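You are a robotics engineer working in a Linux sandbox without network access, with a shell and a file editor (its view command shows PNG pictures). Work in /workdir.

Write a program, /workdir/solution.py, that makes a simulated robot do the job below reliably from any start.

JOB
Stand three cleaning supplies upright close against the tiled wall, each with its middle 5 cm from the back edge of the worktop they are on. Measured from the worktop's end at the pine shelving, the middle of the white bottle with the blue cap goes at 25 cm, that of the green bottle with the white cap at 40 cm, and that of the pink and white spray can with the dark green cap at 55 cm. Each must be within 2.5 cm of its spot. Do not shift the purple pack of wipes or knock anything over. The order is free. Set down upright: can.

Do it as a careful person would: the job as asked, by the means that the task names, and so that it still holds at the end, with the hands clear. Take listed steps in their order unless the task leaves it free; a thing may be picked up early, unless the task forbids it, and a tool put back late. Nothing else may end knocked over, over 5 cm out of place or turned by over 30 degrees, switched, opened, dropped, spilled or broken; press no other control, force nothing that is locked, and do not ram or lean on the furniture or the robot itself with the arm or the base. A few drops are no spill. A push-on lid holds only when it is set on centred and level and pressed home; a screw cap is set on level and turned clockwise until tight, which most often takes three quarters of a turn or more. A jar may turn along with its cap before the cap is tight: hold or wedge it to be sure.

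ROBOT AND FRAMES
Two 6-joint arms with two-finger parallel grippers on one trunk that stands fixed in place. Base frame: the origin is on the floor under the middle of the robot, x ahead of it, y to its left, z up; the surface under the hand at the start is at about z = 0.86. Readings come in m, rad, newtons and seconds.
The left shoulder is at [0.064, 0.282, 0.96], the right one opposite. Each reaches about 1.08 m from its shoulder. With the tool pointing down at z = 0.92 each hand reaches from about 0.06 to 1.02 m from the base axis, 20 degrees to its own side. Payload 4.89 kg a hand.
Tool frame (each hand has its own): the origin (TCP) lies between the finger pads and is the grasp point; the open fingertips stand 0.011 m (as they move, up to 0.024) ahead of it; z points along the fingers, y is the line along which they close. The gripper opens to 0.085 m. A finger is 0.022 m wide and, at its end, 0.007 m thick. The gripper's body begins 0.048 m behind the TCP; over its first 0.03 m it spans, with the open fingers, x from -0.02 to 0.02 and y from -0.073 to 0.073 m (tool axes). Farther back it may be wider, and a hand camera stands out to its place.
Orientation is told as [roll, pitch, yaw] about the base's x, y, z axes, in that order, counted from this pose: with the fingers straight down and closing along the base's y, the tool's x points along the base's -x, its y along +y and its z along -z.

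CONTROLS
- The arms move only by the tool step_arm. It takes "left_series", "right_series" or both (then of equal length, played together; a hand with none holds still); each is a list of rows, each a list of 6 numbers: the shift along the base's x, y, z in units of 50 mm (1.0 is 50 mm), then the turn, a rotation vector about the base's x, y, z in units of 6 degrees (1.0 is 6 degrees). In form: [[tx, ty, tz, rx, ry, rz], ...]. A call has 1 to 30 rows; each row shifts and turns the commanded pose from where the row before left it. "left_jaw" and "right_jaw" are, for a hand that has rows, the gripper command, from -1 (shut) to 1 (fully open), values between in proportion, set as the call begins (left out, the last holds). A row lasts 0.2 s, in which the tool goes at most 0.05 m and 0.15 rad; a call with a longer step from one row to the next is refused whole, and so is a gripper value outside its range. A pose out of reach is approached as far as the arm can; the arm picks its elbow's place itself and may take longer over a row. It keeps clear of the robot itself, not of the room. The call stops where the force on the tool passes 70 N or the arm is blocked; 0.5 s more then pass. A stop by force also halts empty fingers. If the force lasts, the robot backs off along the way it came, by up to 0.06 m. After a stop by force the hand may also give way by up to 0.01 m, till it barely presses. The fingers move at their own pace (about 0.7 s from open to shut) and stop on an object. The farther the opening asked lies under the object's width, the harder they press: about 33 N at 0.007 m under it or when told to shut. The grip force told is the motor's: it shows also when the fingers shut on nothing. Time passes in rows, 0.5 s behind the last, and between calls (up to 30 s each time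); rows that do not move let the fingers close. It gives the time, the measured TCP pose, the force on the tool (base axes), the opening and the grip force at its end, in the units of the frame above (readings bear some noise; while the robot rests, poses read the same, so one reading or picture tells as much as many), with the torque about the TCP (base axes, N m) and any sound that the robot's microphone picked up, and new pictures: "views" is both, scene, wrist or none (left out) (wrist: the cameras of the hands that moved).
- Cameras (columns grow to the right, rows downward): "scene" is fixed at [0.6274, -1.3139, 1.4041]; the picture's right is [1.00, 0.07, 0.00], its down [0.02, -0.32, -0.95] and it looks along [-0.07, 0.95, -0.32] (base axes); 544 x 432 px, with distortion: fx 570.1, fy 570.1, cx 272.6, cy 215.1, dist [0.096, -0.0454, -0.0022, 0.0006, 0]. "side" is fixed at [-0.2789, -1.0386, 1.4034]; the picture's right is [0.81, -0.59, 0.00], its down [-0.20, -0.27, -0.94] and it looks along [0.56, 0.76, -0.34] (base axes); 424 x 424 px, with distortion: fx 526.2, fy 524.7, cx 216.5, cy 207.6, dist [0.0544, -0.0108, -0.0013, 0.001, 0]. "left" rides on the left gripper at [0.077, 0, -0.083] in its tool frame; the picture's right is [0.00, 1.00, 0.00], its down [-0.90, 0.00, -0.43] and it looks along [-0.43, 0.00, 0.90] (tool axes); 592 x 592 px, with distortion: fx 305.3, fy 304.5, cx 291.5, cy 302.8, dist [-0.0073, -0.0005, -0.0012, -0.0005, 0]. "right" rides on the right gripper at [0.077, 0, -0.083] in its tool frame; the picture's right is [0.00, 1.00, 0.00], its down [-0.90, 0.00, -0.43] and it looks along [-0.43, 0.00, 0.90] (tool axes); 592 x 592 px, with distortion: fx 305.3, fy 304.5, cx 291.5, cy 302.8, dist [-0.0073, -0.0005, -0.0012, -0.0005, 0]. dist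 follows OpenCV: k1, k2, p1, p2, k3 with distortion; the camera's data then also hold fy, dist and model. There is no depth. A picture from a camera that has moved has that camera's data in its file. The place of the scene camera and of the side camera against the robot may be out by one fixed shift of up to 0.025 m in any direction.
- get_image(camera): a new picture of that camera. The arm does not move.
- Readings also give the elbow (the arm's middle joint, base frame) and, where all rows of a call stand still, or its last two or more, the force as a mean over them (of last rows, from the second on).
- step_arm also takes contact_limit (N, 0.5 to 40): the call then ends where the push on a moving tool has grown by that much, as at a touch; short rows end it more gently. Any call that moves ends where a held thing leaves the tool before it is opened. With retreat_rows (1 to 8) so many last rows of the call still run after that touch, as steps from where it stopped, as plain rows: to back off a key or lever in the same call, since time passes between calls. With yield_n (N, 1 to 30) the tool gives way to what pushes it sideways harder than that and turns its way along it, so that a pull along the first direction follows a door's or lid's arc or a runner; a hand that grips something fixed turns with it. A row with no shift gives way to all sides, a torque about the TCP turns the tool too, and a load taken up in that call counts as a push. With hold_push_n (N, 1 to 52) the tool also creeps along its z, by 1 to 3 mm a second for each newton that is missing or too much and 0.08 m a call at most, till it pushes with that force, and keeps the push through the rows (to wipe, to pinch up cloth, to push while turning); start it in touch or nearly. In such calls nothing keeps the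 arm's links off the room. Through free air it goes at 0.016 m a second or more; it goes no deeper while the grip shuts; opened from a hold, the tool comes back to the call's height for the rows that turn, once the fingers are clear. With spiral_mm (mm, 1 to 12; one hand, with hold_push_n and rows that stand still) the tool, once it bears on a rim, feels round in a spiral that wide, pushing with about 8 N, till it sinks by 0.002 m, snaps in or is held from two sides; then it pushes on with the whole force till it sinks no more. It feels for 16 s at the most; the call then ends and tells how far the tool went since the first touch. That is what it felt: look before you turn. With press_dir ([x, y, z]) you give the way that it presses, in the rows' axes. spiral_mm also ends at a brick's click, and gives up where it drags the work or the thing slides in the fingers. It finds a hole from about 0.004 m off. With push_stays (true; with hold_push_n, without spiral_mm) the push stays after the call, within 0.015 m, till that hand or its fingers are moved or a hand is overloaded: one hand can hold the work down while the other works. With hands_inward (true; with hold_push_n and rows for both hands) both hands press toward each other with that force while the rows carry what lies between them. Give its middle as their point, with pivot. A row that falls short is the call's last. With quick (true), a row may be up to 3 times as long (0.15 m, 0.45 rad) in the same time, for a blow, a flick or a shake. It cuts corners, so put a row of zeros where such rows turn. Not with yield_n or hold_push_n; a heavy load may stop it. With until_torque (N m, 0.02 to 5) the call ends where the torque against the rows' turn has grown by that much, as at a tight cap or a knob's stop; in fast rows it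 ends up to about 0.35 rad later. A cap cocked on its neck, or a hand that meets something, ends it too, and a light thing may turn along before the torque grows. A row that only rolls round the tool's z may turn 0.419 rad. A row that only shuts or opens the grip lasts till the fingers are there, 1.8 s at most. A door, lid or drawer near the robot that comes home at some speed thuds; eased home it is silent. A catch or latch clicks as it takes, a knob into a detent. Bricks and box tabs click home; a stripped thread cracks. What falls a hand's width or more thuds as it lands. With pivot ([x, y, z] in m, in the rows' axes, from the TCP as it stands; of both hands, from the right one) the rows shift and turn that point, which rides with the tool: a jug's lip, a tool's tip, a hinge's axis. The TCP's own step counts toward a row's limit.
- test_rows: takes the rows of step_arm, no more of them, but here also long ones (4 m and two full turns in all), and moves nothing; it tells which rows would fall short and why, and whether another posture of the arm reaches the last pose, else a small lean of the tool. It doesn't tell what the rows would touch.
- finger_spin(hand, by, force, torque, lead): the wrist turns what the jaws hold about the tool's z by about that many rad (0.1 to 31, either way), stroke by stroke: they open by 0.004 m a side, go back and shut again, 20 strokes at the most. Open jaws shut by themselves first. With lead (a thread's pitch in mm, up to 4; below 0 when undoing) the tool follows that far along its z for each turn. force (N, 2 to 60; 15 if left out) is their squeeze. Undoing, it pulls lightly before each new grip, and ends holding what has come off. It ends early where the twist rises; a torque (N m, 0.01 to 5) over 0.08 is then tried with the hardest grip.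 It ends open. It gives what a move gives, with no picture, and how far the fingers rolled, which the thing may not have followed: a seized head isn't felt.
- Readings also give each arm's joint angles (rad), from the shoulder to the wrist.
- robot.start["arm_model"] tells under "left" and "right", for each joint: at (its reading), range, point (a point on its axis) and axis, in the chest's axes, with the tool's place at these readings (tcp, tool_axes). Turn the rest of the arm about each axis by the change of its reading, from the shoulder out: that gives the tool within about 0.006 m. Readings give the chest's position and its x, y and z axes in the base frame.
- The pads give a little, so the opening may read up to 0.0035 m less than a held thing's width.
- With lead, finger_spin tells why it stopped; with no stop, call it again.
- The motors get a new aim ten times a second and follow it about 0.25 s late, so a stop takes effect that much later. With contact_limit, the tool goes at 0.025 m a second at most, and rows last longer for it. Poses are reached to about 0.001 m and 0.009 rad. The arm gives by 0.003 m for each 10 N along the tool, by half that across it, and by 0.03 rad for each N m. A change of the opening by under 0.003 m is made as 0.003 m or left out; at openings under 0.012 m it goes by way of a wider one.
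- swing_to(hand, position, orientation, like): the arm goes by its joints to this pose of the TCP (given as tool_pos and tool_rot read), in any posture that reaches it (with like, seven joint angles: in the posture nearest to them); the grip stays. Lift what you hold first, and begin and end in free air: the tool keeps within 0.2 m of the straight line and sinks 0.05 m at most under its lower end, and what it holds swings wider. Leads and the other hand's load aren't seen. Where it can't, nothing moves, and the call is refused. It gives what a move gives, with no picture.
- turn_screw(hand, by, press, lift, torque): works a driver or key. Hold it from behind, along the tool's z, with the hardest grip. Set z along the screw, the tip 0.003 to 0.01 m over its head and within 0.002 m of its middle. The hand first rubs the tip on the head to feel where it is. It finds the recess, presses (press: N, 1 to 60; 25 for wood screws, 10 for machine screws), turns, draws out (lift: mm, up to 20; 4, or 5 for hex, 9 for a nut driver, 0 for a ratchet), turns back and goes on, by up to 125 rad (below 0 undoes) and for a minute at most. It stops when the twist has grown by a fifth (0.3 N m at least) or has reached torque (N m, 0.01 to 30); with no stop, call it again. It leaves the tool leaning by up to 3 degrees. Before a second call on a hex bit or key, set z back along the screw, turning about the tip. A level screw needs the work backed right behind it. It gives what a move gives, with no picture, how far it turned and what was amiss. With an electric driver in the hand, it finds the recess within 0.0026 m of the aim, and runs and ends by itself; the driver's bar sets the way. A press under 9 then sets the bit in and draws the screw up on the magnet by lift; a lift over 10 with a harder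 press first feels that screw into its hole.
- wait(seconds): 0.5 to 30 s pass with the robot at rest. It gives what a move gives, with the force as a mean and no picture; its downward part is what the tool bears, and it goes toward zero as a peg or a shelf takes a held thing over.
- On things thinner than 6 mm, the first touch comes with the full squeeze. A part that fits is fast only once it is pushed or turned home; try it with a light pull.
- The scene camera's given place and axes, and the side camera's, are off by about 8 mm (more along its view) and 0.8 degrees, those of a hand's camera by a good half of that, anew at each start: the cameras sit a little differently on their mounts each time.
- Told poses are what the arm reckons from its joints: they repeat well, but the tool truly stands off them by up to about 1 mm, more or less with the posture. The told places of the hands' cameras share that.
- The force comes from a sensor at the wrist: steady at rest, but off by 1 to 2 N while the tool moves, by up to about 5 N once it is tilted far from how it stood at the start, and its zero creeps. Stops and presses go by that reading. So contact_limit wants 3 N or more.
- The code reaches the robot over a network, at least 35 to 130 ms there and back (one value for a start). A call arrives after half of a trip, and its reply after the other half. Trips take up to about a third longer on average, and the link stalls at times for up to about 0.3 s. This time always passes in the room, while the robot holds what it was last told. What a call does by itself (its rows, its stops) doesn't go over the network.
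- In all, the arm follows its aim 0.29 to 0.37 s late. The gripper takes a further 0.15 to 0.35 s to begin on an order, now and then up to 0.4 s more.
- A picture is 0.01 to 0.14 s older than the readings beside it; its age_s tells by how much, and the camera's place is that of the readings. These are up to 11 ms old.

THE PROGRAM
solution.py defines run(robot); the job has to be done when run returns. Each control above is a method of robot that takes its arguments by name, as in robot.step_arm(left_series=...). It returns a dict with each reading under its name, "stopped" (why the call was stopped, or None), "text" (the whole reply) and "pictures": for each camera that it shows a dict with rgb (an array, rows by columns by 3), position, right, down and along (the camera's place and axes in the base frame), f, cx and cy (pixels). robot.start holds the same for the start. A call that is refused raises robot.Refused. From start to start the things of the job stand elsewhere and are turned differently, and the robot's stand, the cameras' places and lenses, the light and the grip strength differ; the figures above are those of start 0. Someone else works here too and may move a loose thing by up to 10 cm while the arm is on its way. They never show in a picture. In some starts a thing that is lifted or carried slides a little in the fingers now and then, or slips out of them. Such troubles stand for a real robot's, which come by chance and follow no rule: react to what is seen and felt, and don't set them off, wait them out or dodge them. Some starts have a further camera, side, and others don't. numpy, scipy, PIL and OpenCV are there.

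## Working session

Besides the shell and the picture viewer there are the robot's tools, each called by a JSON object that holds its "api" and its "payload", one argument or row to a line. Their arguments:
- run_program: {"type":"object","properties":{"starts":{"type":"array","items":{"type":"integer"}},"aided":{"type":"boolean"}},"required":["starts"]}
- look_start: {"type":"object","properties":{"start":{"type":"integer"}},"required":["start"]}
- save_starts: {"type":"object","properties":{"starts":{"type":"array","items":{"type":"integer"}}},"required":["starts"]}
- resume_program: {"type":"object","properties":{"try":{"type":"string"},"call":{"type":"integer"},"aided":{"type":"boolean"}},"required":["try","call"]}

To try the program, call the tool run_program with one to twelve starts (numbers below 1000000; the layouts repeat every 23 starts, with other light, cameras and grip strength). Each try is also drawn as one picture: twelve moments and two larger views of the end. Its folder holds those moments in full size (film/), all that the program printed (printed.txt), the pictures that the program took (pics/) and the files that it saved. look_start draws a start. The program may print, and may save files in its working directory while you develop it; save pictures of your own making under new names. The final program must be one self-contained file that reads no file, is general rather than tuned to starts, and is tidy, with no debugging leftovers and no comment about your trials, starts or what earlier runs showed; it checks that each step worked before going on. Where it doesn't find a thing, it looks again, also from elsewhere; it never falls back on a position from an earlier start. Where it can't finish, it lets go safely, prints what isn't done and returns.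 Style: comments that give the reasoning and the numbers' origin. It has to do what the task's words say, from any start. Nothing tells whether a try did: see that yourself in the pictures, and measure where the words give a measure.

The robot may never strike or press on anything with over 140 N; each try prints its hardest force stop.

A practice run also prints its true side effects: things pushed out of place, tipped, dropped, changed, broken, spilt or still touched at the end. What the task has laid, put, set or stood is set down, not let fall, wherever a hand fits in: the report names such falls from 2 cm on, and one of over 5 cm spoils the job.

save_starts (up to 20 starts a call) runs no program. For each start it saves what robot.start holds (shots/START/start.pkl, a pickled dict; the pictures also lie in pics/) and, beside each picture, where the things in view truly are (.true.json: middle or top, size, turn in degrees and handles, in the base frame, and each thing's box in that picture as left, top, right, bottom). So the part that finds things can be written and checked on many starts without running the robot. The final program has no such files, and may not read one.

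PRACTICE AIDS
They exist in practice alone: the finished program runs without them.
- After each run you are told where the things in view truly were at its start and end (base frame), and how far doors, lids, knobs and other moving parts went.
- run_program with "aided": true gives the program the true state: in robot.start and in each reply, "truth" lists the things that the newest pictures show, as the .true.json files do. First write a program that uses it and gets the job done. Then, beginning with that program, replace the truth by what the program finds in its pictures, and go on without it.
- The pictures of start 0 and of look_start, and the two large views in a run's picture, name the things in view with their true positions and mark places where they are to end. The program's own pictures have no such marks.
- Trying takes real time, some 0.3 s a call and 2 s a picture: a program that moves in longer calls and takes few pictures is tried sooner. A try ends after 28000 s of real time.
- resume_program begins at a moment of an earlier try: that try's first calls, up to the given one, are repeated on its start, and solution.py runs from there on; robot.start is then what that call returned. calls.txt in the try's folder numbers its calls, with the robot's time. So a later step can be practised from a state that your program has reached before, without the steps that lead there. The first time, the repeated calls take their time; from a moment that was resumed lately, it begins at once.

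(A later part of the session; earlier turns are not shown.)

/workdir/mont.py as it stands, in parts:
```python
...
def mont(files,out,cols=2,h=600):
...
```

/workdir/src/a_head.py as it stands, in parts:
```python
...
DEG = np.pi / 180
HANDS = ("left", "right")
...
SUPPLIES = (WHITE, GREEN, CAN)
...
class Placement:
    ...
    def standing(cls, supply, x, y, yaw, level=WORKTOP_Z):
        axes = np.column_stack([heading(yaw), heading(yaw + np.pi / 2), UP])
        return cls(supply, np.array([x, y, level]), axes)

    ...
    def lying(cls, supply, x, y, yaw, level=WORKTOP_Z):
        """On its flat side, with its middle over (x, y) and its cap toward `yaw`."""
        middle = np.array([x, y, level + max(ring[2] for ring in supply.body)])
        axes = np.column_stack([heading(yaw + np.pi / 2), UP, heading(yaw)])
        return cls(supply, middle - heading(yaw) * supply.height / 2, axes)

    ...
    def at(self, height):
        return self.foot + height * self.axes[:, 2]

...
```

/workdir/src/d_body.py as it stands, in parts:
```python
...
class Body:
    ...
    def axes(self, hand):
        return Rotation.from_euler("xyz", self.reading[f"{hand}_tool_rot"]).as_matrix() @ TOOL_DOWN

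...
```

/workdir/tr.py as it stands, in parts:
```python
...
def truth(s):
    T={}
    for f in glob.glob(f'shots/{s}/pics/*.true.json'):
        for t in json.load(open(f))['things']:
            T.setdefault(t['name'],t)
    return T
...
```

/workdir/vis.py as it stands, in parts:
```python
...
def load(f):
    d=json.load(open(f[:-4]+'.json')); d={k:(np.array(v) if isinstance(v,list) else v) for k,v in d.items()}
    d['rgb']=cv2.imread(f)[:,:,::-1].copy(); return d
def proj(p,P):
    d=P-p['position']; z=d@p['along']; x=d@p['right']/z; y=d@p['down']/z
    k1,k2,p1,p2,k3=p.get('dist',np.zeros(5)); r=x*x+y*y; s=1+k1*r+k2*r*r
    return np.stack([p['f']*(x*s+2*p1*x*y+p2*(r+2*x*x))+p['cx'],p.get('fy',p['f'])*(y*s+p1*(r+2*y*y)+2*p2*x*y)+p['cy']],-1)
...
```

```bash
cd /workdir && cat src/x_aided.py && cat tr.py vis.py mont.py showlog.py tplan.py
```

```text
import pickle
N={WHITE:'cream cleaner',GREEN:'washing-up liquid',CAN:'air freshener can'}
PARK={'left':np.array([.27,.38,1.34,0,0]),'right':np.array([.30,-.45,1.34,0,0])}
def run(robot):
    b=Body(robot); arms={h:Arm(robot.start,h) for h in HANDS}; T={}; log=[]
    def upd(r):
        for t in r.get('truth') or []: T[t['name']]=t
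    upd(robot.start)
    w=T['kitchen unit worktop']['top']; room=Room(w[0]+.4,w[1]+.65,0)
    def pls():
        pl={}
        for u,n in N.items():
            if n not in T: continue
            t=T[n]; c=t['centre']
            pl[u]=Placement.standing(u,c[0],c[1],t['yaw']*DEG) if t['tilt']<45 else Placement.lying(u,c[0],c[1],(t['yaw']-90)*DEG,.86 if c[2]>.86 else .797)
        return pl
    def shot(h,tag,u=None):
        r=robot.get_image(camera=h); upd(r)
        log.append(dict(tag=tag,hand=h,pic=r['pictures'][h],truth=dict(T),seen=[t['name'] for t in r.get('truth') or []],pose=b.pose(h),opening=b.opening(h),supply=u and u.name))
        if u:
            t=T[N[u]]; ps=b.pose(h); d=np.array(t['centre'])-ps[:3]
            print('  %-8s t=%.1f'%(tag,b.reading['clock']),ps[:3].round(3),'w %.4f'%b.opening(h),'fz',b.force(h)[2],'| rel %3d %3d %3d'%(d@heading(ps[4])*1e3,d@heading(ps[4]+np.pi/2)*1e3,d[2]*1e3),t['centre'],t['yaw'],t['tilt'],'' if N[u] in log[-1]['seen'] else 'UNSEEN',(b.reading['stopped'] or '')[:20], {k:v for k,v in b.reading.items() if 'sound' in k or 'hear' in k} or '')
    try:
        b.follow({h:[shifted(b.pose(h),.09*UP),np.array([.36,y,1.37,0,0])] for h,y in (('left',.2),('right',-.25))})
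        for h in HANDS: shot(h,'survey')
        b.follow({h:[np.r_[room.point(.42,v,.40)[:3],15*DEG,0]] for h,v in (('left',.22),('right',.62))})
        for h in HANDS: shot(h,'near')
        b.follow({h:[np.array([.36,y,1.37,0,0]),PARK[h]] for h,y in (('left',.2),('right',-.25))})
        for h in HANDS: shot(h,'park')
        todo=list(SUPPLIES)
        while todo:
            pl=pls(); P=Planner(arms,room,b.poses(),pl)
            r=[(P.transfer(pl[u],room.point(.055,u.spot)),u) for u in todo if u in pl and pl[u].upright]; ok=[x for x in r if x[0]]
            if not ok: print('no plan',todo); break
            t,u=max(ok,key=lambda x:x[0].merit); h=t.hand; g=t.grasp
            print(u.name,h,'h %.3f tilt %d yaw %d'%(g.height,g.tilt/DEG,t.pick[4]/DEG),T[N[u]]['centre'])
            try:
                app=P.approach(t.pick,pl[u])
                b.move(h,P.route(h,b.pose(h),app)[1:]); shot(h,'over',u)
                if np.linalg.norm(pls()[u].foot-pl[u].foot)>.005: print('MOVED'); continue
                if t.opening<.085: b.set_jaws(h,t.opening)
                b.move(h,[t.pick],.12); shot(h,'around',u)
                if np.linalg.norm(pls()[u].foot-pl[u].foot)>.005: print('MOVED late'); b.move(h,[app],.12); continue
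                b.set_jaws(h,0)
                path,place,_=P.carry(h,g,t.pick,t.foot)
                b.move(h,path[1:2],.12); shot(h,'lifted',u)
                b.move(h,path[2:],.18); shot(h,'carried',u)
                b.move(h,P.lead_in(place)[:1],.04,contact_limit=5); shot(h,'hover',u)
                st=b.step(**{h+'_series':[[0,0,-.0015/.05,0,0,0]]*24,'contact_limit':4}); shot(h,'touch',u)
                b.set_jaws(h,.085)
                wd=P.withdrawal(b.pose(h),u)
                b.move(h,wd[1:2],.12); shot(h,'back',u)
                b.move(h,wd[2:],.2); shot(h,'up',u)
                todo.remove(u)
            except Trouble as e:
                print('TROUBLE',e); shot(h,'trouble',u); b.set_jaws(h,.085); b.follow({h:P.withdrawal(b.pose(h),u)[1:]}); shot(h,'trouble2',u); todo.remove(u)
            P=Planner(arms,room,b.poses(),pls()); b.move(h,P.route(h,b.pose(h),PARK[h])[1:]); shot(h,'park')
        b.follow({h:[np.array([.36,y,1.37,0,0]),np.r_[room.point(.42,v,.40)[:3],15*DEG,0]] for h,v,y in (('left',.22,.2),('right',.62,-.25))})
        for h in HANDS: shot(h,'final')
    finally:
        pickle.dump(dict(log=log,room=(room.x,room.y)),open('log.pkl','wb'))
import json,glob,pickle,numpy as np
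def truth(s):
    T={}
    for f in glob.glob(f'shots/{s}/pics/*.true.json'):
        for t in json.load(open(f))['things']:
            T.setdefault(t['name'],t)
    return T
def start(s): return pickle.load(open(f'shots/{s}/start.pkl','rb'))
import json,cv2,numpy as np
def load(f):
    d=json.load(open(f[:-4]+'.json')); d={k:(np.array(v) if isinstance(v,list) else v) for k,v in d.items()}
    d['rgb']=cv2.imread(f)[:,:,::-1].copy(); return d
def proj(p,P):
    d=P-p['position']; z=d@p['along']; x=d@p['right']/z; y=d@p['down']/z
    k1,k2,p1,p2,k3=p.get('dist',np.zeros(5)); r=x*x+y*y; s=1+k1*r+k2*r*r
    return np.stack([p['f']*(x*s+2*p1*x*y+p2*(r+2*x*x))+p['cx'],p.get('fy',p['f'])*(y*s+p1*(r+2*y*y)+2*p2*x*y)+p['cy']],-1)
def rect(p,o,u,v,W,H,res):
    a,b=np.meshgrid(np.arange(W)*res,np.arange(H)*res)
    uv=proj(p,np.array(o)+a[...,None]*np.array(u)+b[...,None]*np.array(v)).astype('f4')
    return cv2.remap(p['rgb'],uv[...,0],uv[...,1],cv2.INTER_CUBIC)[:,:,::-1].copy()
import cv2,numpy as np,sys
def mont(files,out,cols=2,h=600):
    ims=[]
    for f in files:
        im=cv2.imread(f) if isinstance(f,str) else f
        s=h/max(im.shape[:2]); im=cv2.resize(im,None,fx=s,fy=s,interpolation=cv2.INTER_AREA if s<1 else cv2.INTER_CUBIC)
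        c=np.zeros((h,h,3),np.uint8); c[:im.shape[0],:im.shape[1]]=im[:h,:h]
        if isinstance(f,str): cv2.putText(c,f.split('/')[-1][:-4],(5,h-8),0,0.6,(0,255,255),2)
        ims.append(c)
    while len(ims)%cols: ims.append(np.zeros((h,h,3),np.uint8))
    cv2.imwrite(out,np.vstack([np.hstack(ims[i:i+cols]) for i in range(0,len(ims),cols)]))
if __name__=='__main__':
    mont(sys.argv[4:],sys.argv[1],int(sys.argv[2]),int(sys.argv[3]))
import pickle,sys,cv2,numpy as np
from mont import mont
L=pickle.load(open(sys.argv[1]+'/log.pkl','rb'))['log']; ims=[]
for i in map(int,sys.argv[4:]):
    im=L[i]['pic']['rgb'][:,:,::-1].copy(); cv2.putText(im,'%d %s'%(i,L[i]['tag']),(5,580),0,.8,(0,255,255),2); ims.append(im)
mont(ims,'pics/a.png',int(sys.argv[2]),int(sys.argv[3]))
import sys,time
exec(open('src/a_head.py').read()+open('src/c_plan.py').read())
from tr import *
N={WHITE:'cream cleaner',GREEN:'washing-up liquid',CAN:'air freshener can'}
PARK={'left':np.array([.27,.38,1.34,0,0]),'right':np.array([.30,-.45,1.34,0,0])}
for s in map(int,sys.argv[1:]):
    T=truth(s); st=start(s); w=T['kitchen unit worktop']['top']; room=Room(w[0]+.4,w[1]+.65,0)
    pl={}
    for u,n in N.items():
        t=T[n]; c=t['centre']
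        pl[u]=Placement.standing(u,c[0],c[1],0) if t['tilt']<45 else Placement.lying(u,c[0],c[1],(t['yaw']-90)*DEG,.86 if c[2]>.86 else .797)
    arms={h:Arm(st,h) for h in HANDS}
    todo=list(SUPPLIES)
    while todo:
        P=Planner(arms,room,PARK,pl); t0=time.time()
        r=[(P.transfer(pl[u],room.point(.054,u.spot)),u) for u in todo]; ok=[x for x in r if x[0]]
        if not ok: print(s,'FAIL',[u.name for u in todo]); break
        t,u=max(ok,key=lambda x:x[0].merit)
        path,place,m=P.carry(t.hand,t.grasp,t.pick,t.foot)
        print(s,u.name[:5],t.hand[0],'tilt %d yaw %d open %.3f place %d n%d lift %.2f merit %.3f pickgap %.3f pathgap %.3f  %.1fs'%(t.grasp.tilt/DEG,t.pick[4]/DEG,t.opening,place[4]/DEG,len(path),path[1][2]-path[0][2],t.merit,P.gap(t.hand,[P.approach(t.pick,pl[u]),t.pick],t.opening,ignore=u,landing=True),P.gap(t.hand,path[1:],t.grasp.width,t.grasp,u),time.time()-t0),[x[1].name[:5] for x in r if not x[0]])
        pl[u]=Placement.standing(u,*t.foot[:2],place[4]); todo.remove(u)
```

```bash
cd /workdir && python3 -c "
import pickle
L=pickle.load(open('runs/007_start1/log.pkl','rb'))['log']
for i,l in enumerate(L): print(i,l['tag'],l['hand'],l['supply'],l['pose'].round(2))
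print({k:(v if k!='rgb' else v.shape) for k,v in L[0]['pic'].items()})
" && python3 showlog.py runs/007_start1 2 592 0 1 2 3
```

```text
0 survey left None [ 0.36  0.2   1.37 -0.    0.  ]
1 survey right None [ 0.36 -0.25  1.37  0.    0.  ]
2 near left None [ 0.57  0.18  1.26  0.26 -0.01]
3 near right None [ 0.57 -0.22  1.26  0.26  0.  ]
4 park left None [0.27 0.38 1.34 0.   0.  ]
5 park right None [ 0.3  -0.45  1.34  0.01  0.  ]
6 over right green bottle [ 0.38  0.18  1.14  0.82 -0.  ]
7 around right green bottle [ 0.38  0.18  0.99  0.82 -0.  ]
8 lifted right green bottle [ 0.38  0.18  1.12  0.82 -0.  ]
9 carried right green bottle [ 0.86 -0.    1.12  0.83  0.01]
10 hover right green bottle [ 0.93 -0.    1.01  0.82 -0.  ]
11 touch right green bottle [ 0.93 -0.    0.99  0.82 -0.  ]
12 back right green bottle [ 0.84 -0.    1.03  0.82 -0.  ]
13 up right green bottle [ 0.78 -0.    1.16  0.82 -0.  ]
14 park right None [ 0.3  -0.45  1.34  0.    0.  ]
15 over left white bottle [ 0.56  0.3   1.13  0.66 -0.  ]
16 around left white bottle [0.56 0.3  1.02 0.66 0.01]
17 trouble left white bottle [ 0.56  0.3   1.15  0.67 -0.  ]
18 trouble2 left white bottle [ 0.41  0.3   1.16  0.67 -0.  ]
19 park left None [ 0.27  0.38  1.34 -0.    0.  ]
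20 over right spray can [ 0.41 -0.25  1.13  0.86 -1.04]
21 around right spray can [ 0.42 -0.25  1.    0.85 -1.05]
22 lifted right spray can [ 0.42 -0.25  1.14  0.86 -1.05]
23 carried right spray can [ 0.86 -0.15  1.13  0.86 -0.52]
24 hover right spray can [ 0.93 -0.15  1.02  0.86 -0.52]
25 touch right spray can [ 0.93 -0.15  1.    0.85 -0.52]
26 back right spray can [ 0.85 -0.1   1.04  0.86 -0.53]
27 up right spray can [ 0.8  -0.07  1.16  0.85 -0.52]
28 park right None [ 0.3  -0.45  1.34 -0.    0.  ]
29 final left None [0.57 0.18 1.26 0.26 0.  ]
30 final right None [ 0.57 -0.22  1.26  0.27 -0.  ]
{'position': array([0.2827, 0.2004, 1.4535]), 'right': array([-2.3e-03,  1.0e+00, -8.0e-04]), 'down': array([0.9022, 0.0025, 0.4313]), 'along': array([ 4.313e-01,  2.000e-04, -9.022e-01]), 'f': 305.3, 'cx': 291.5, 'cy': 302.8, 'fy': 304.5, 'dist': array([-0.0073, -0.0005, -0.0012, -0.0005,  0.    ]), 'model': 'radial', 'age_s': 0.126, 'rgb': (592, 592, 3)}
```

View /workdir/pics/a.png

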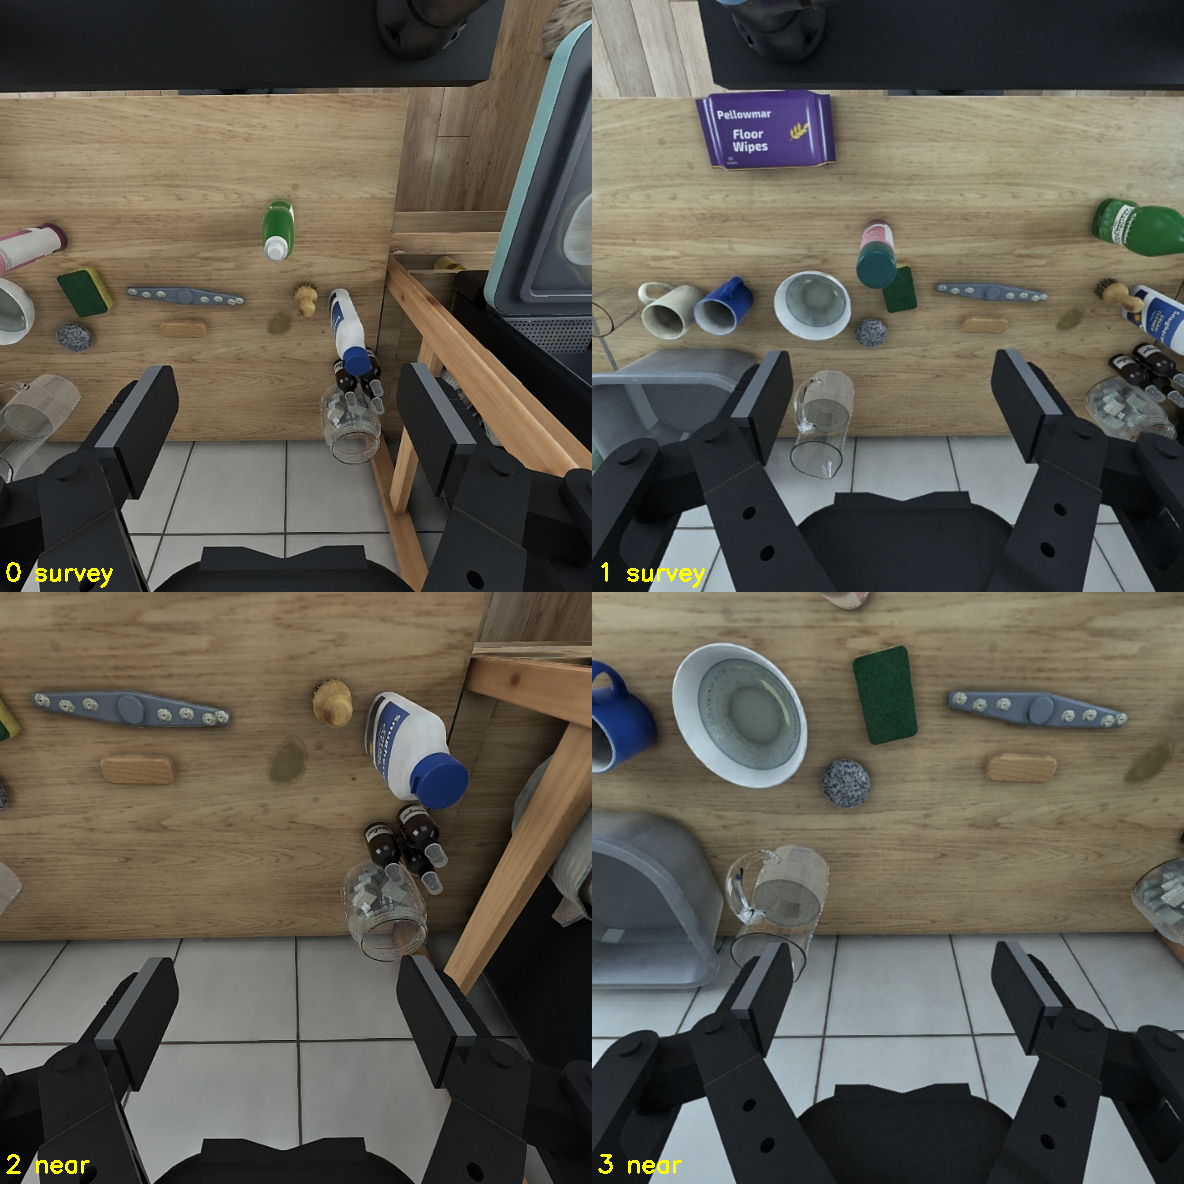

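```bash
cd /workdir && python3 showlog.py runs/007_start1 4 400 6 7 9 12 15 16 17 18 20 21 23 26 27 13 29 30
```

```text
(no output)
```

View /workdir/pics/a.png

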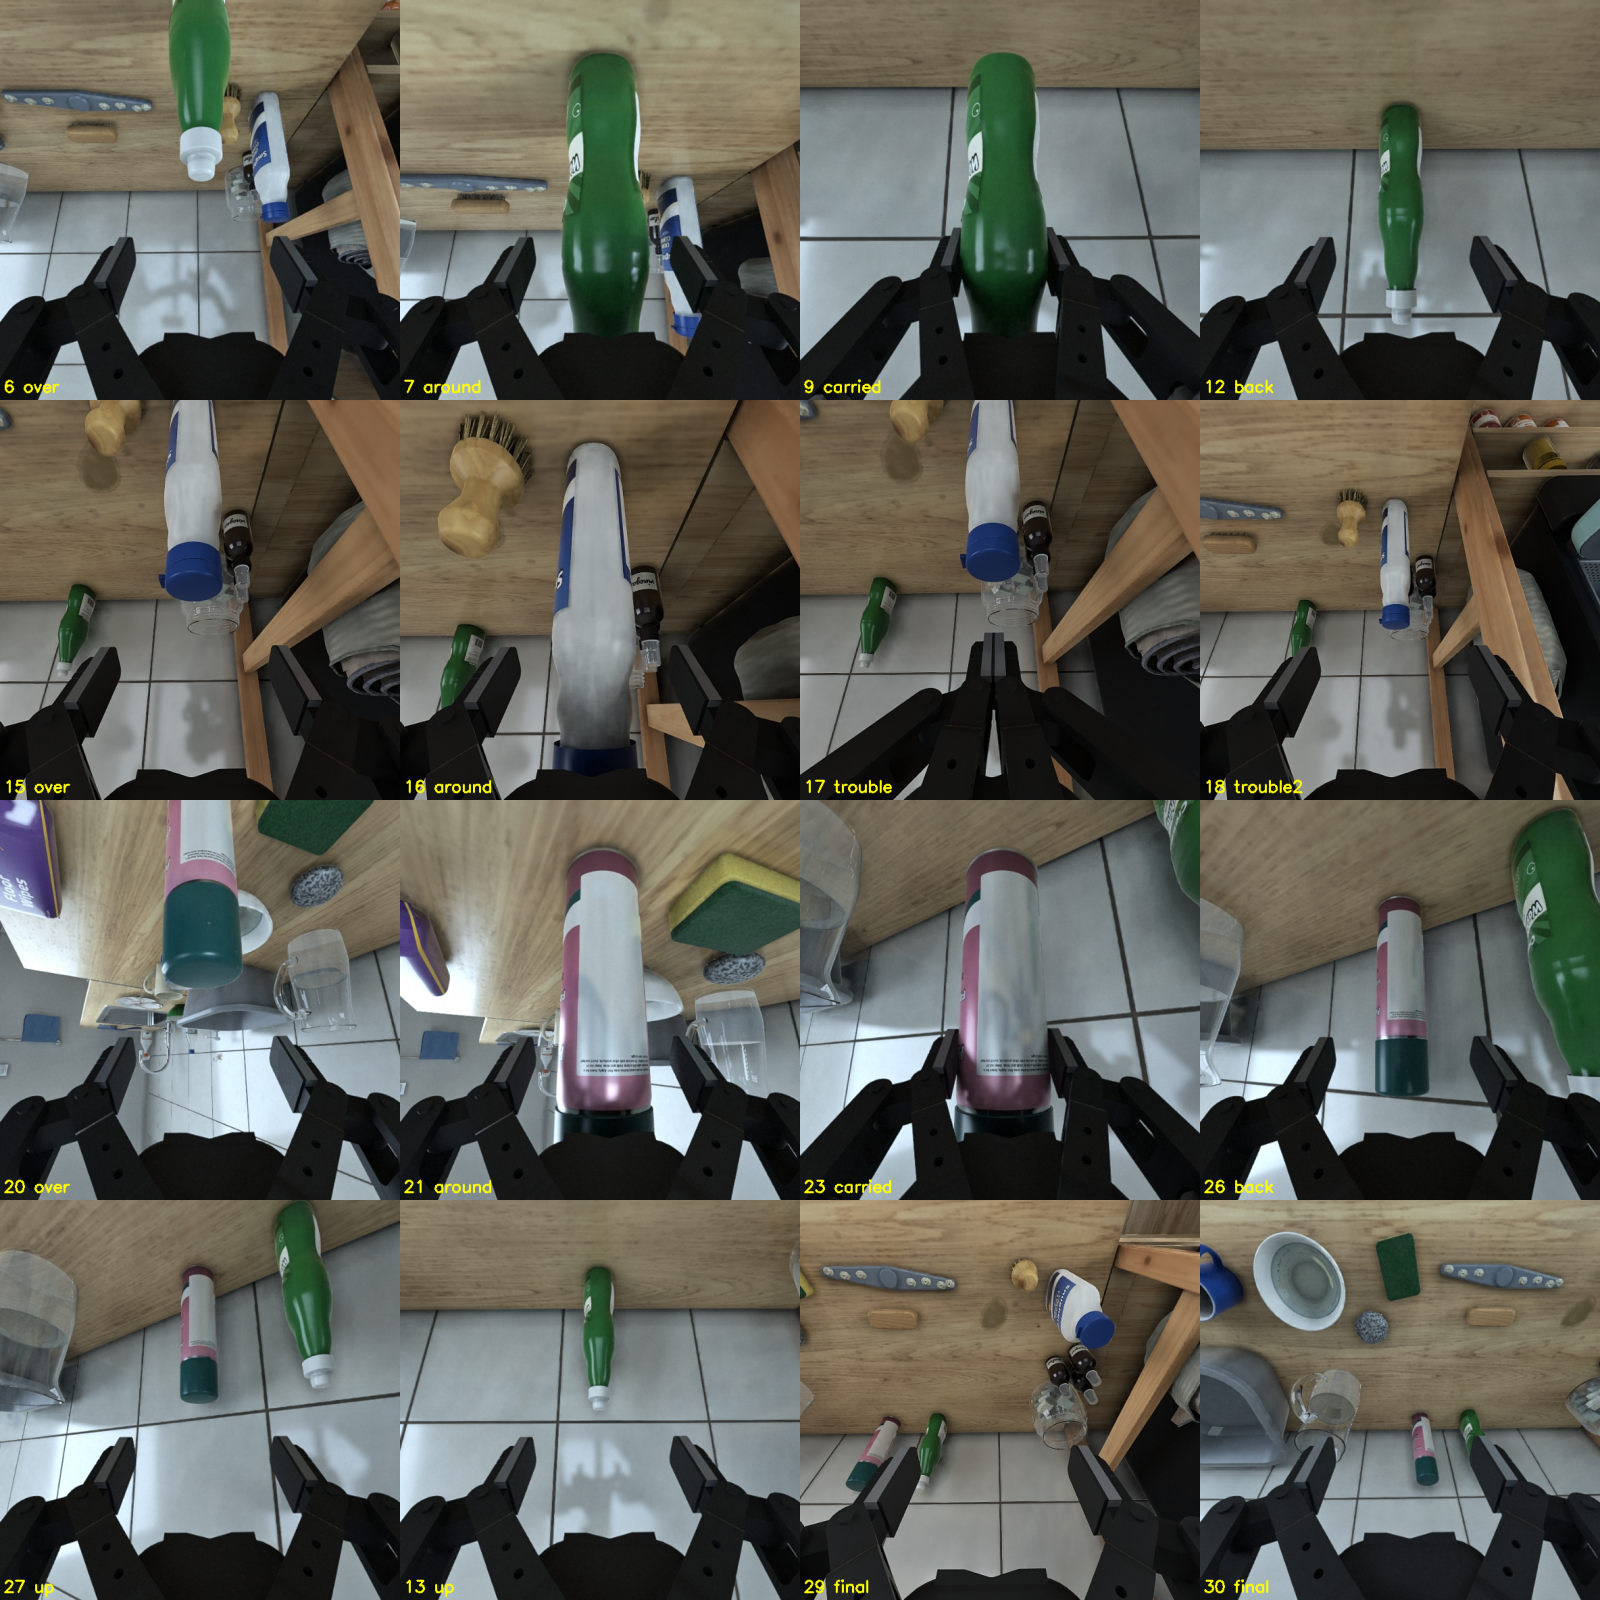

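```bash
cd /workdir && python3 mont.py pics/a.png 8 200 $(for s in $(seq 0 39); do echo shots/$s/pics/000_left.png; done) && python3 -c "
from tr import *
T=truth(3)
for n in ('cream cleaner','washing-up liquid','air freshener can','lid'): print(T[n])
"
```

```text
{'name': 'cream cleaner', 'centre': [0.118, 0.122, 0.82], 'size': [0.08, 0.046, 0.205], 'yaw': -20.0, 'tilt': 90, 'foot_top_z': [0.796, 0.843], 'box': [82, 249, 95, 285]}
{'name': 'washing-up liquid', 'centre': [0.397, 0.0, 0.972], 'size': [0.078, 0.05, 0.225], 'yaw': 0.0, 'tilt': 0, 'foot_top_z': [0.86, 1.085], 'box': [202, 162, 230, 249]}
{'name': 'air freshener can', 'centre': [0.383, 0.151, 0.957], 'size': [0.057, 0.057, 0.195], 'yaw': -107.0, 'tilt': 0, 'foot_top_z': [0.86, 1.055], 'box': [171, 178, 192, 237]}
{'name': 'lid', 'centre': [0.383, 0.151, 1.05], 'size': [0.057, 0.057, 0.052], 'yaw': -107.0, 'tilt': 0, 'foot_top_z': [1.024, 1.076], 'box': [171, 158, 191, 179]}
```

View /workdir/pics/a.png

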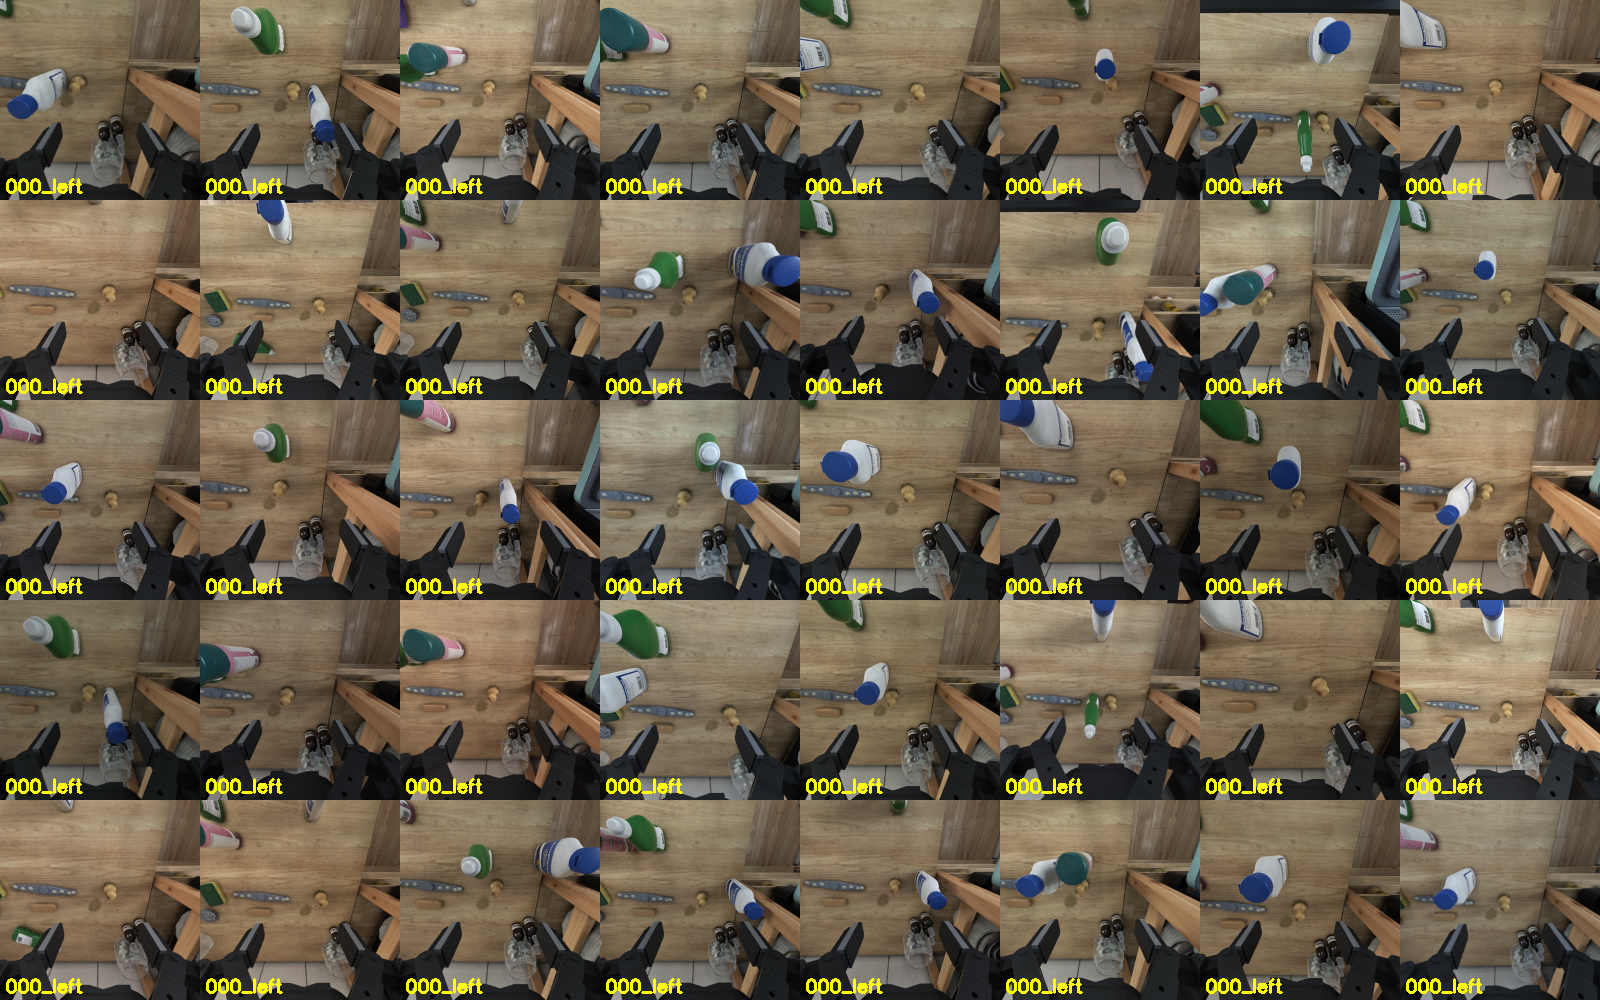

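```bash
cd /workdir && cat > ds.py <<'EOF'
"""dev: dataset access"""
import pickle,glob,numpy as np,json
def logs(pat='runs/00[67]_start*/log.pkl'):
    for f in sorted(glob.glob(pat)):
        d=pickle.load(open(f,'rb')); yield f.split('/')[1],d
def true_placement(ns,u,T):
    N={'white bottle':'cream cleaner','green bottle':'washing-up liquid','spray can':'air freshener can'}
    t=T.get(N[u.name])
    if t is None: return None
    c=np.array(t['centre']); P=ns['Placement']; DEG=np.pi/180
    half={'white bottle':.103,'green bottle':.1125,'spray can':.0975}[u.name]
    if t['tilt']<45: return P.standing(u,c[0],c[1],t['yaw']*DEG,c[2]-half)
    yaw=(t['yaw']-90)*DEG; c=c+ns['heading'](yaw)*(u.height/2-half)
    return P.lying(u,c[0],c[1],yaw,.86 if c[2]>.86 else .797)
EOF
cat > tcol.py <<'EOF'
exec(open('src/a_head.py').read())
from ds import *; from vis import proj
import matplotlib
EOF
python3 -c "import matplotlib; print(matplotlib.__version__)"
cat > tcol.py <<'EOF'
exec(open('src/a_head.py').read())
from ds import *; from vis import proj
for name,d in logs():
    for h in HANDS:
        out=[]
        for l in d['log']:
            if l['hand']!=h or l['tag'] not in('survey','near','park','carried','over'): continue
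            p=l['pic']; im=p['rgb'].astype(float)[:340]
            r,g,b=im.reshape(-1,3).T+1
            w=(r>g)&(g>b)&(b/r<.8)&(b/r>.35)&(r>50)
            t=(abs(np.log(r/b))<.2)&(r>70)
            im=p['rgb'].astype(float)[:,250:340].reshape(-1,3)+1; t=(abs(np.log(im[:,0]/im[:,2]))<.22)&(im[:,0]>70)
            out.append('%s %.2f/%.2f/%3d t%.2f/%.2f'%(l['tag'][:2],np.median((g/r)[w]),np.median((b/r)[w]),np.median(r[w]),np.median((im[:,1]/im[:,0])[t]),np.median((im[:,2]/im[:,0])[t])))
        print(name[4:],h[0],' | '.join(out[:5]))
EOF
python3 tcol.py
```

```text
start0 l su 0.87/0.68/129 t1.00/0.96 | ne 0.85/0.64/109 t1.01/0.98 | pa 0.88/0.69/140 t1.01/0.96 | ov 0.86/0.64/109 t1.03/1.03 | ca 0.86/0.64/103 t1.04/1.04
start0 r su 0.87/0.67/157 t0.99/0.95 | ne 0.84/0.64/129 t1.00/0.96 | pa 0.88/0.68/160 t1.00/0.96 | ov 0.84/0.63/158 t1.01/0.99 | ca 0.84/0.63/117 t1.23/1.08
start1 l su 0.87/0.68/138 t1.00/0.96 | ne 0.85/0.64/120 t1.01/0.97 | pa 0.87/0.68/127 t1.00/0.96 | ov 0.85/0.63/114 t1.02/1.01 | pa 0.87/0.68/144 t1.00/0.96
start1 r su 0.93/0.75/144 t1.06/1.07 | ne 0.92/0.74/125 t1.08/1.10 | pa 0.93/0.76/151 t1.06/1.07 | ov 0.91/0.73/131 t1.09/1.13 | ca 0.91/0.73/115 t1.12/1.10
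start10 l su 0.87/0.68/130 t0.99/0.96 | ne 0.85/0.65/125 t1.00/0.97 | pa 0.87/0.68/125 t1.00/0.96 | ov 0.87/0.68/148 t1.02/1.02 | ca 0.85/0.65/111 t1.03/1.05
start10 r su 0.86/0.65/138 t0.99/0.93 | ne 0.84/0.63/120 t0.99/0.94 | pa 0.88/0.67/149 t0.99/0.93 | ov 0.86/0.65/143 t1.01/0.97 | ca 0.84/0.62/105 t1.02/0.96
start2 l su 0.87/0.69/169 t0.97/0.93 | ne 0.85/0.65/140 t0.98/0.94 | pa 0.87/0.70/154 t0.98/0.94 | ov 0.87/0.69/185 t1.00/0.99 | ca 0.84/0.64/118 t1.01/1.01
start2 r su 0.91/0.75/157 t1.03/1.04 | ne 0.89/0.71/134 t1.04/1.05 | pa 0.92/0.76/166 t1.04/1.05 | ov 0.89/0.71/141 t1.05/1.07 | ca 0.88/0.69/114 t1.30/1.17
start4 l su 0.88/0.70/142 t1.01/0.98 | ne 0.86/0.66/124 t1.01/0.99 | pa 0.89/0.71/136 t1.02/0.98
start4 r su 0.89/0.72/166 t1.01/1.00 | ne 0.87/0.69/150 t1.02/1.02 | pa 0.90/0.73/168 t1.01/0.99 | ov 0.87/0.69/149 t1.03/1.06 | ca 0.86/0.67/122 t1.23/1.15
start5 l su 0.85/0.66/134 t0.97/0.92 | ne 0.83/0.62/122 t0.97/0.94 | pa 0.85/0.67/128 t0.96/0.92 | ov 0.83/0.63/123 t0.98/0.96 | pa 0.85/0.67/128 t0.96/0.92
start5 r su 0.93/0.75/144 t1.07/1.06 | ne 0.92/0.72/127 t1.07/1.08 | pa 0.94/0.76/147 t1.07/1.07 | ov 0.93/0.75/147 t1.09/1.12 | ca 0.90/0.71/125 t1.05/1.04
start6 l su 0.90/0.72/133 t1.02/0.99 | ne 0.88/0.68/113 t1.03/1.01 | pa 0.90/0.73/136 t1.02/0.99 | ov 0.91/0.72/140 t1.04/1.06 | ca 0.88/0.68/104 t1.05/1.07
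start6 r su 0.90/0.69/151 t1.02/0.97 | ne 0.88/0.66/122 t1.03/0.98 | pa 0.90/0.70/150 t1.03/0.99 | ov 0.87/0.64/114 t1.03/1.00 | ca 0.87/0.64/106 t1.21/1.09
start7 l su 0.85/0.65/142 t0.97/0.92 | ne 0.83/0.62/124 t0.98/0.93 | pa 0.86/0.67/140 t0.97/0.91 | ov 0.83/0.62/124 t1.00/0.99 | ca 0.82/0.61/110 t1.01/1.00
start7 r su 0.87/0.68/137 t0.99/0.95 | ne 0.84/0.64/116 t0.99/0.97 | pa 0.88/0.69/147 t0.98/0.95 | ov 0.87/0.67/140 t1.01/0.99 | ca 0.83/0.63/107 t1.07/1.00
start8 l su 0.84/0.66/151 t0.93/0.87 | ne 0.81/0.61/136 t0.93/0.87 | pa 0.84/0.66/131 t0.96/0.89 | ov 0.84/0.65/172 t0.97/0.94 | ca 0.80/0.59/110 t0.97/0.95
start8 r su 0.86/0.68/163 t0.97/0.92 | ne 0.84/0.65/142 t0.97/0.93 | pa 0.87/0.69/168 t0.97/0.93 | ov 0.86/0.67/160 t0.99/0.96 | ca 0.82/0.61/121 t1.17/0.97Traceback (most recent call last):
  File "<string>", line 1, in <module>
    import matplotlib; print(matplotlib.__version__)
    ^^^^^^^^^^^^^^^^^
ModuleNotFoundError: No module named 'matplotlib'
```

```bash
cd /workdir && cat > tcol.py <<'EOF'
exec(open('src/a_head.py').read())
from ds import *; from vis import proj
def bal(rgb):
    im=cv2.GaussianBlur(rgb.astype('f4'),(0,0),.8)+1
    r,g,b=im.reshape(-1,3).T
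    w=(r>g)&(g>b)&(b<.8*r)&(b>.45*r)&(r>60)&(g>.76*r)
    return im*(np.array([135,116,90],'f4')/np.median(im.reshape(-1,3)[w],axis=0))/255
def ringpts(pl,rings):
    a=np.linspace(0,2*np.pi,24,endpoint=False)
    return np.array([pl.foot+pl.axes@[w*np.cos(t),n*np.sin(t),h] for h,w,n in rings for t in a])
acc={}
for name,d in logs():
    for l in d['log']:
        if l['tag'] not in('survey','near','over','around','back','up','final'): continue
        p=l['pic']; hsv=cv2.cvtColor(bal(p['rgb']),cv2.COLOR_RGB2HSV)
        acc.setdefault('all',[]).append(hsv[:340:9,::9].reshape(-1,3))
        for u in SUPPLIES:
            pl=true_placement(globals(),u,l['truth'])
            if pl is None or {'white bottle':'cream cleaner','green bottle':'washing-up liquid','spray can':'air freshener can'}[u.name] not in l['seen']: continue
            ms=[]
            for part in(u.body,u.cap):
                P=ringpts(pl,part)
                m=np.zeros((592,592),'u1')
                if ((P-p['position'])@p['along']).min()>.03:
                    q=proj(p,P)
                    if abs(q).max()<2000: cv2.fillConvexPoly(m,cv2.convexHull(q.astype('i4')),1)
                m[345:,:190]=0; m[345:,400:]=0; m[480:]=0
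                ms.append(m)
            k=np.ones((9,9),'u1')
            for nm,m in(('body',cv2.erode(ms[0]&~cv2.dilate(ms[1],k),k)),('cap',cv2.erode(ms[1],k))):
                px=hsv[m>0]
                if len(px)>30: acc.setdefault(u.name+' '+nm,[]).append(px[np.random.choice(len(px),200)])
ims=[]
for k,v in acc.items():
    v=np.vstack(v)
    im=np.zeros((400,400,3),'u1')
    a=np.zeros((200,360)); np.add.at(a,(np.clip(v[:,1]*199,0,199).astype(int),np.clip(v[:,0],0,359).astype(int)),1)
    b=np.zeros((200,360)); np.add.at(b,(np.clip(v[:,1]*199,0,199).astype(int),np.clip(v[:,2]*359,0,359).astype(int)),1)
    for y,c in((0,a),(200,b)):
        im[y:y+200,:360]=cv2.applyColorMap(np.clip(np.log1p(c)*70,0,255).astype('u1'),cv2.COLORMAP_HOT)
    for x in range(0,361,30): im[:200:4,x]=(120,120,0)
    for x in range(0,361,36): im[200::4,x]=(120,120,0)
    for y in range(0,400,40): im[y,::4]=(120,120,0)
    cv2.putText(im,k,(100,190),0,.6,(0,255,0),1); ims.append(im)
from mont import mont
mont(ims,'pics/a.png',4,400)
EOF
python3 tcol.py
```

```text
(no output)
```

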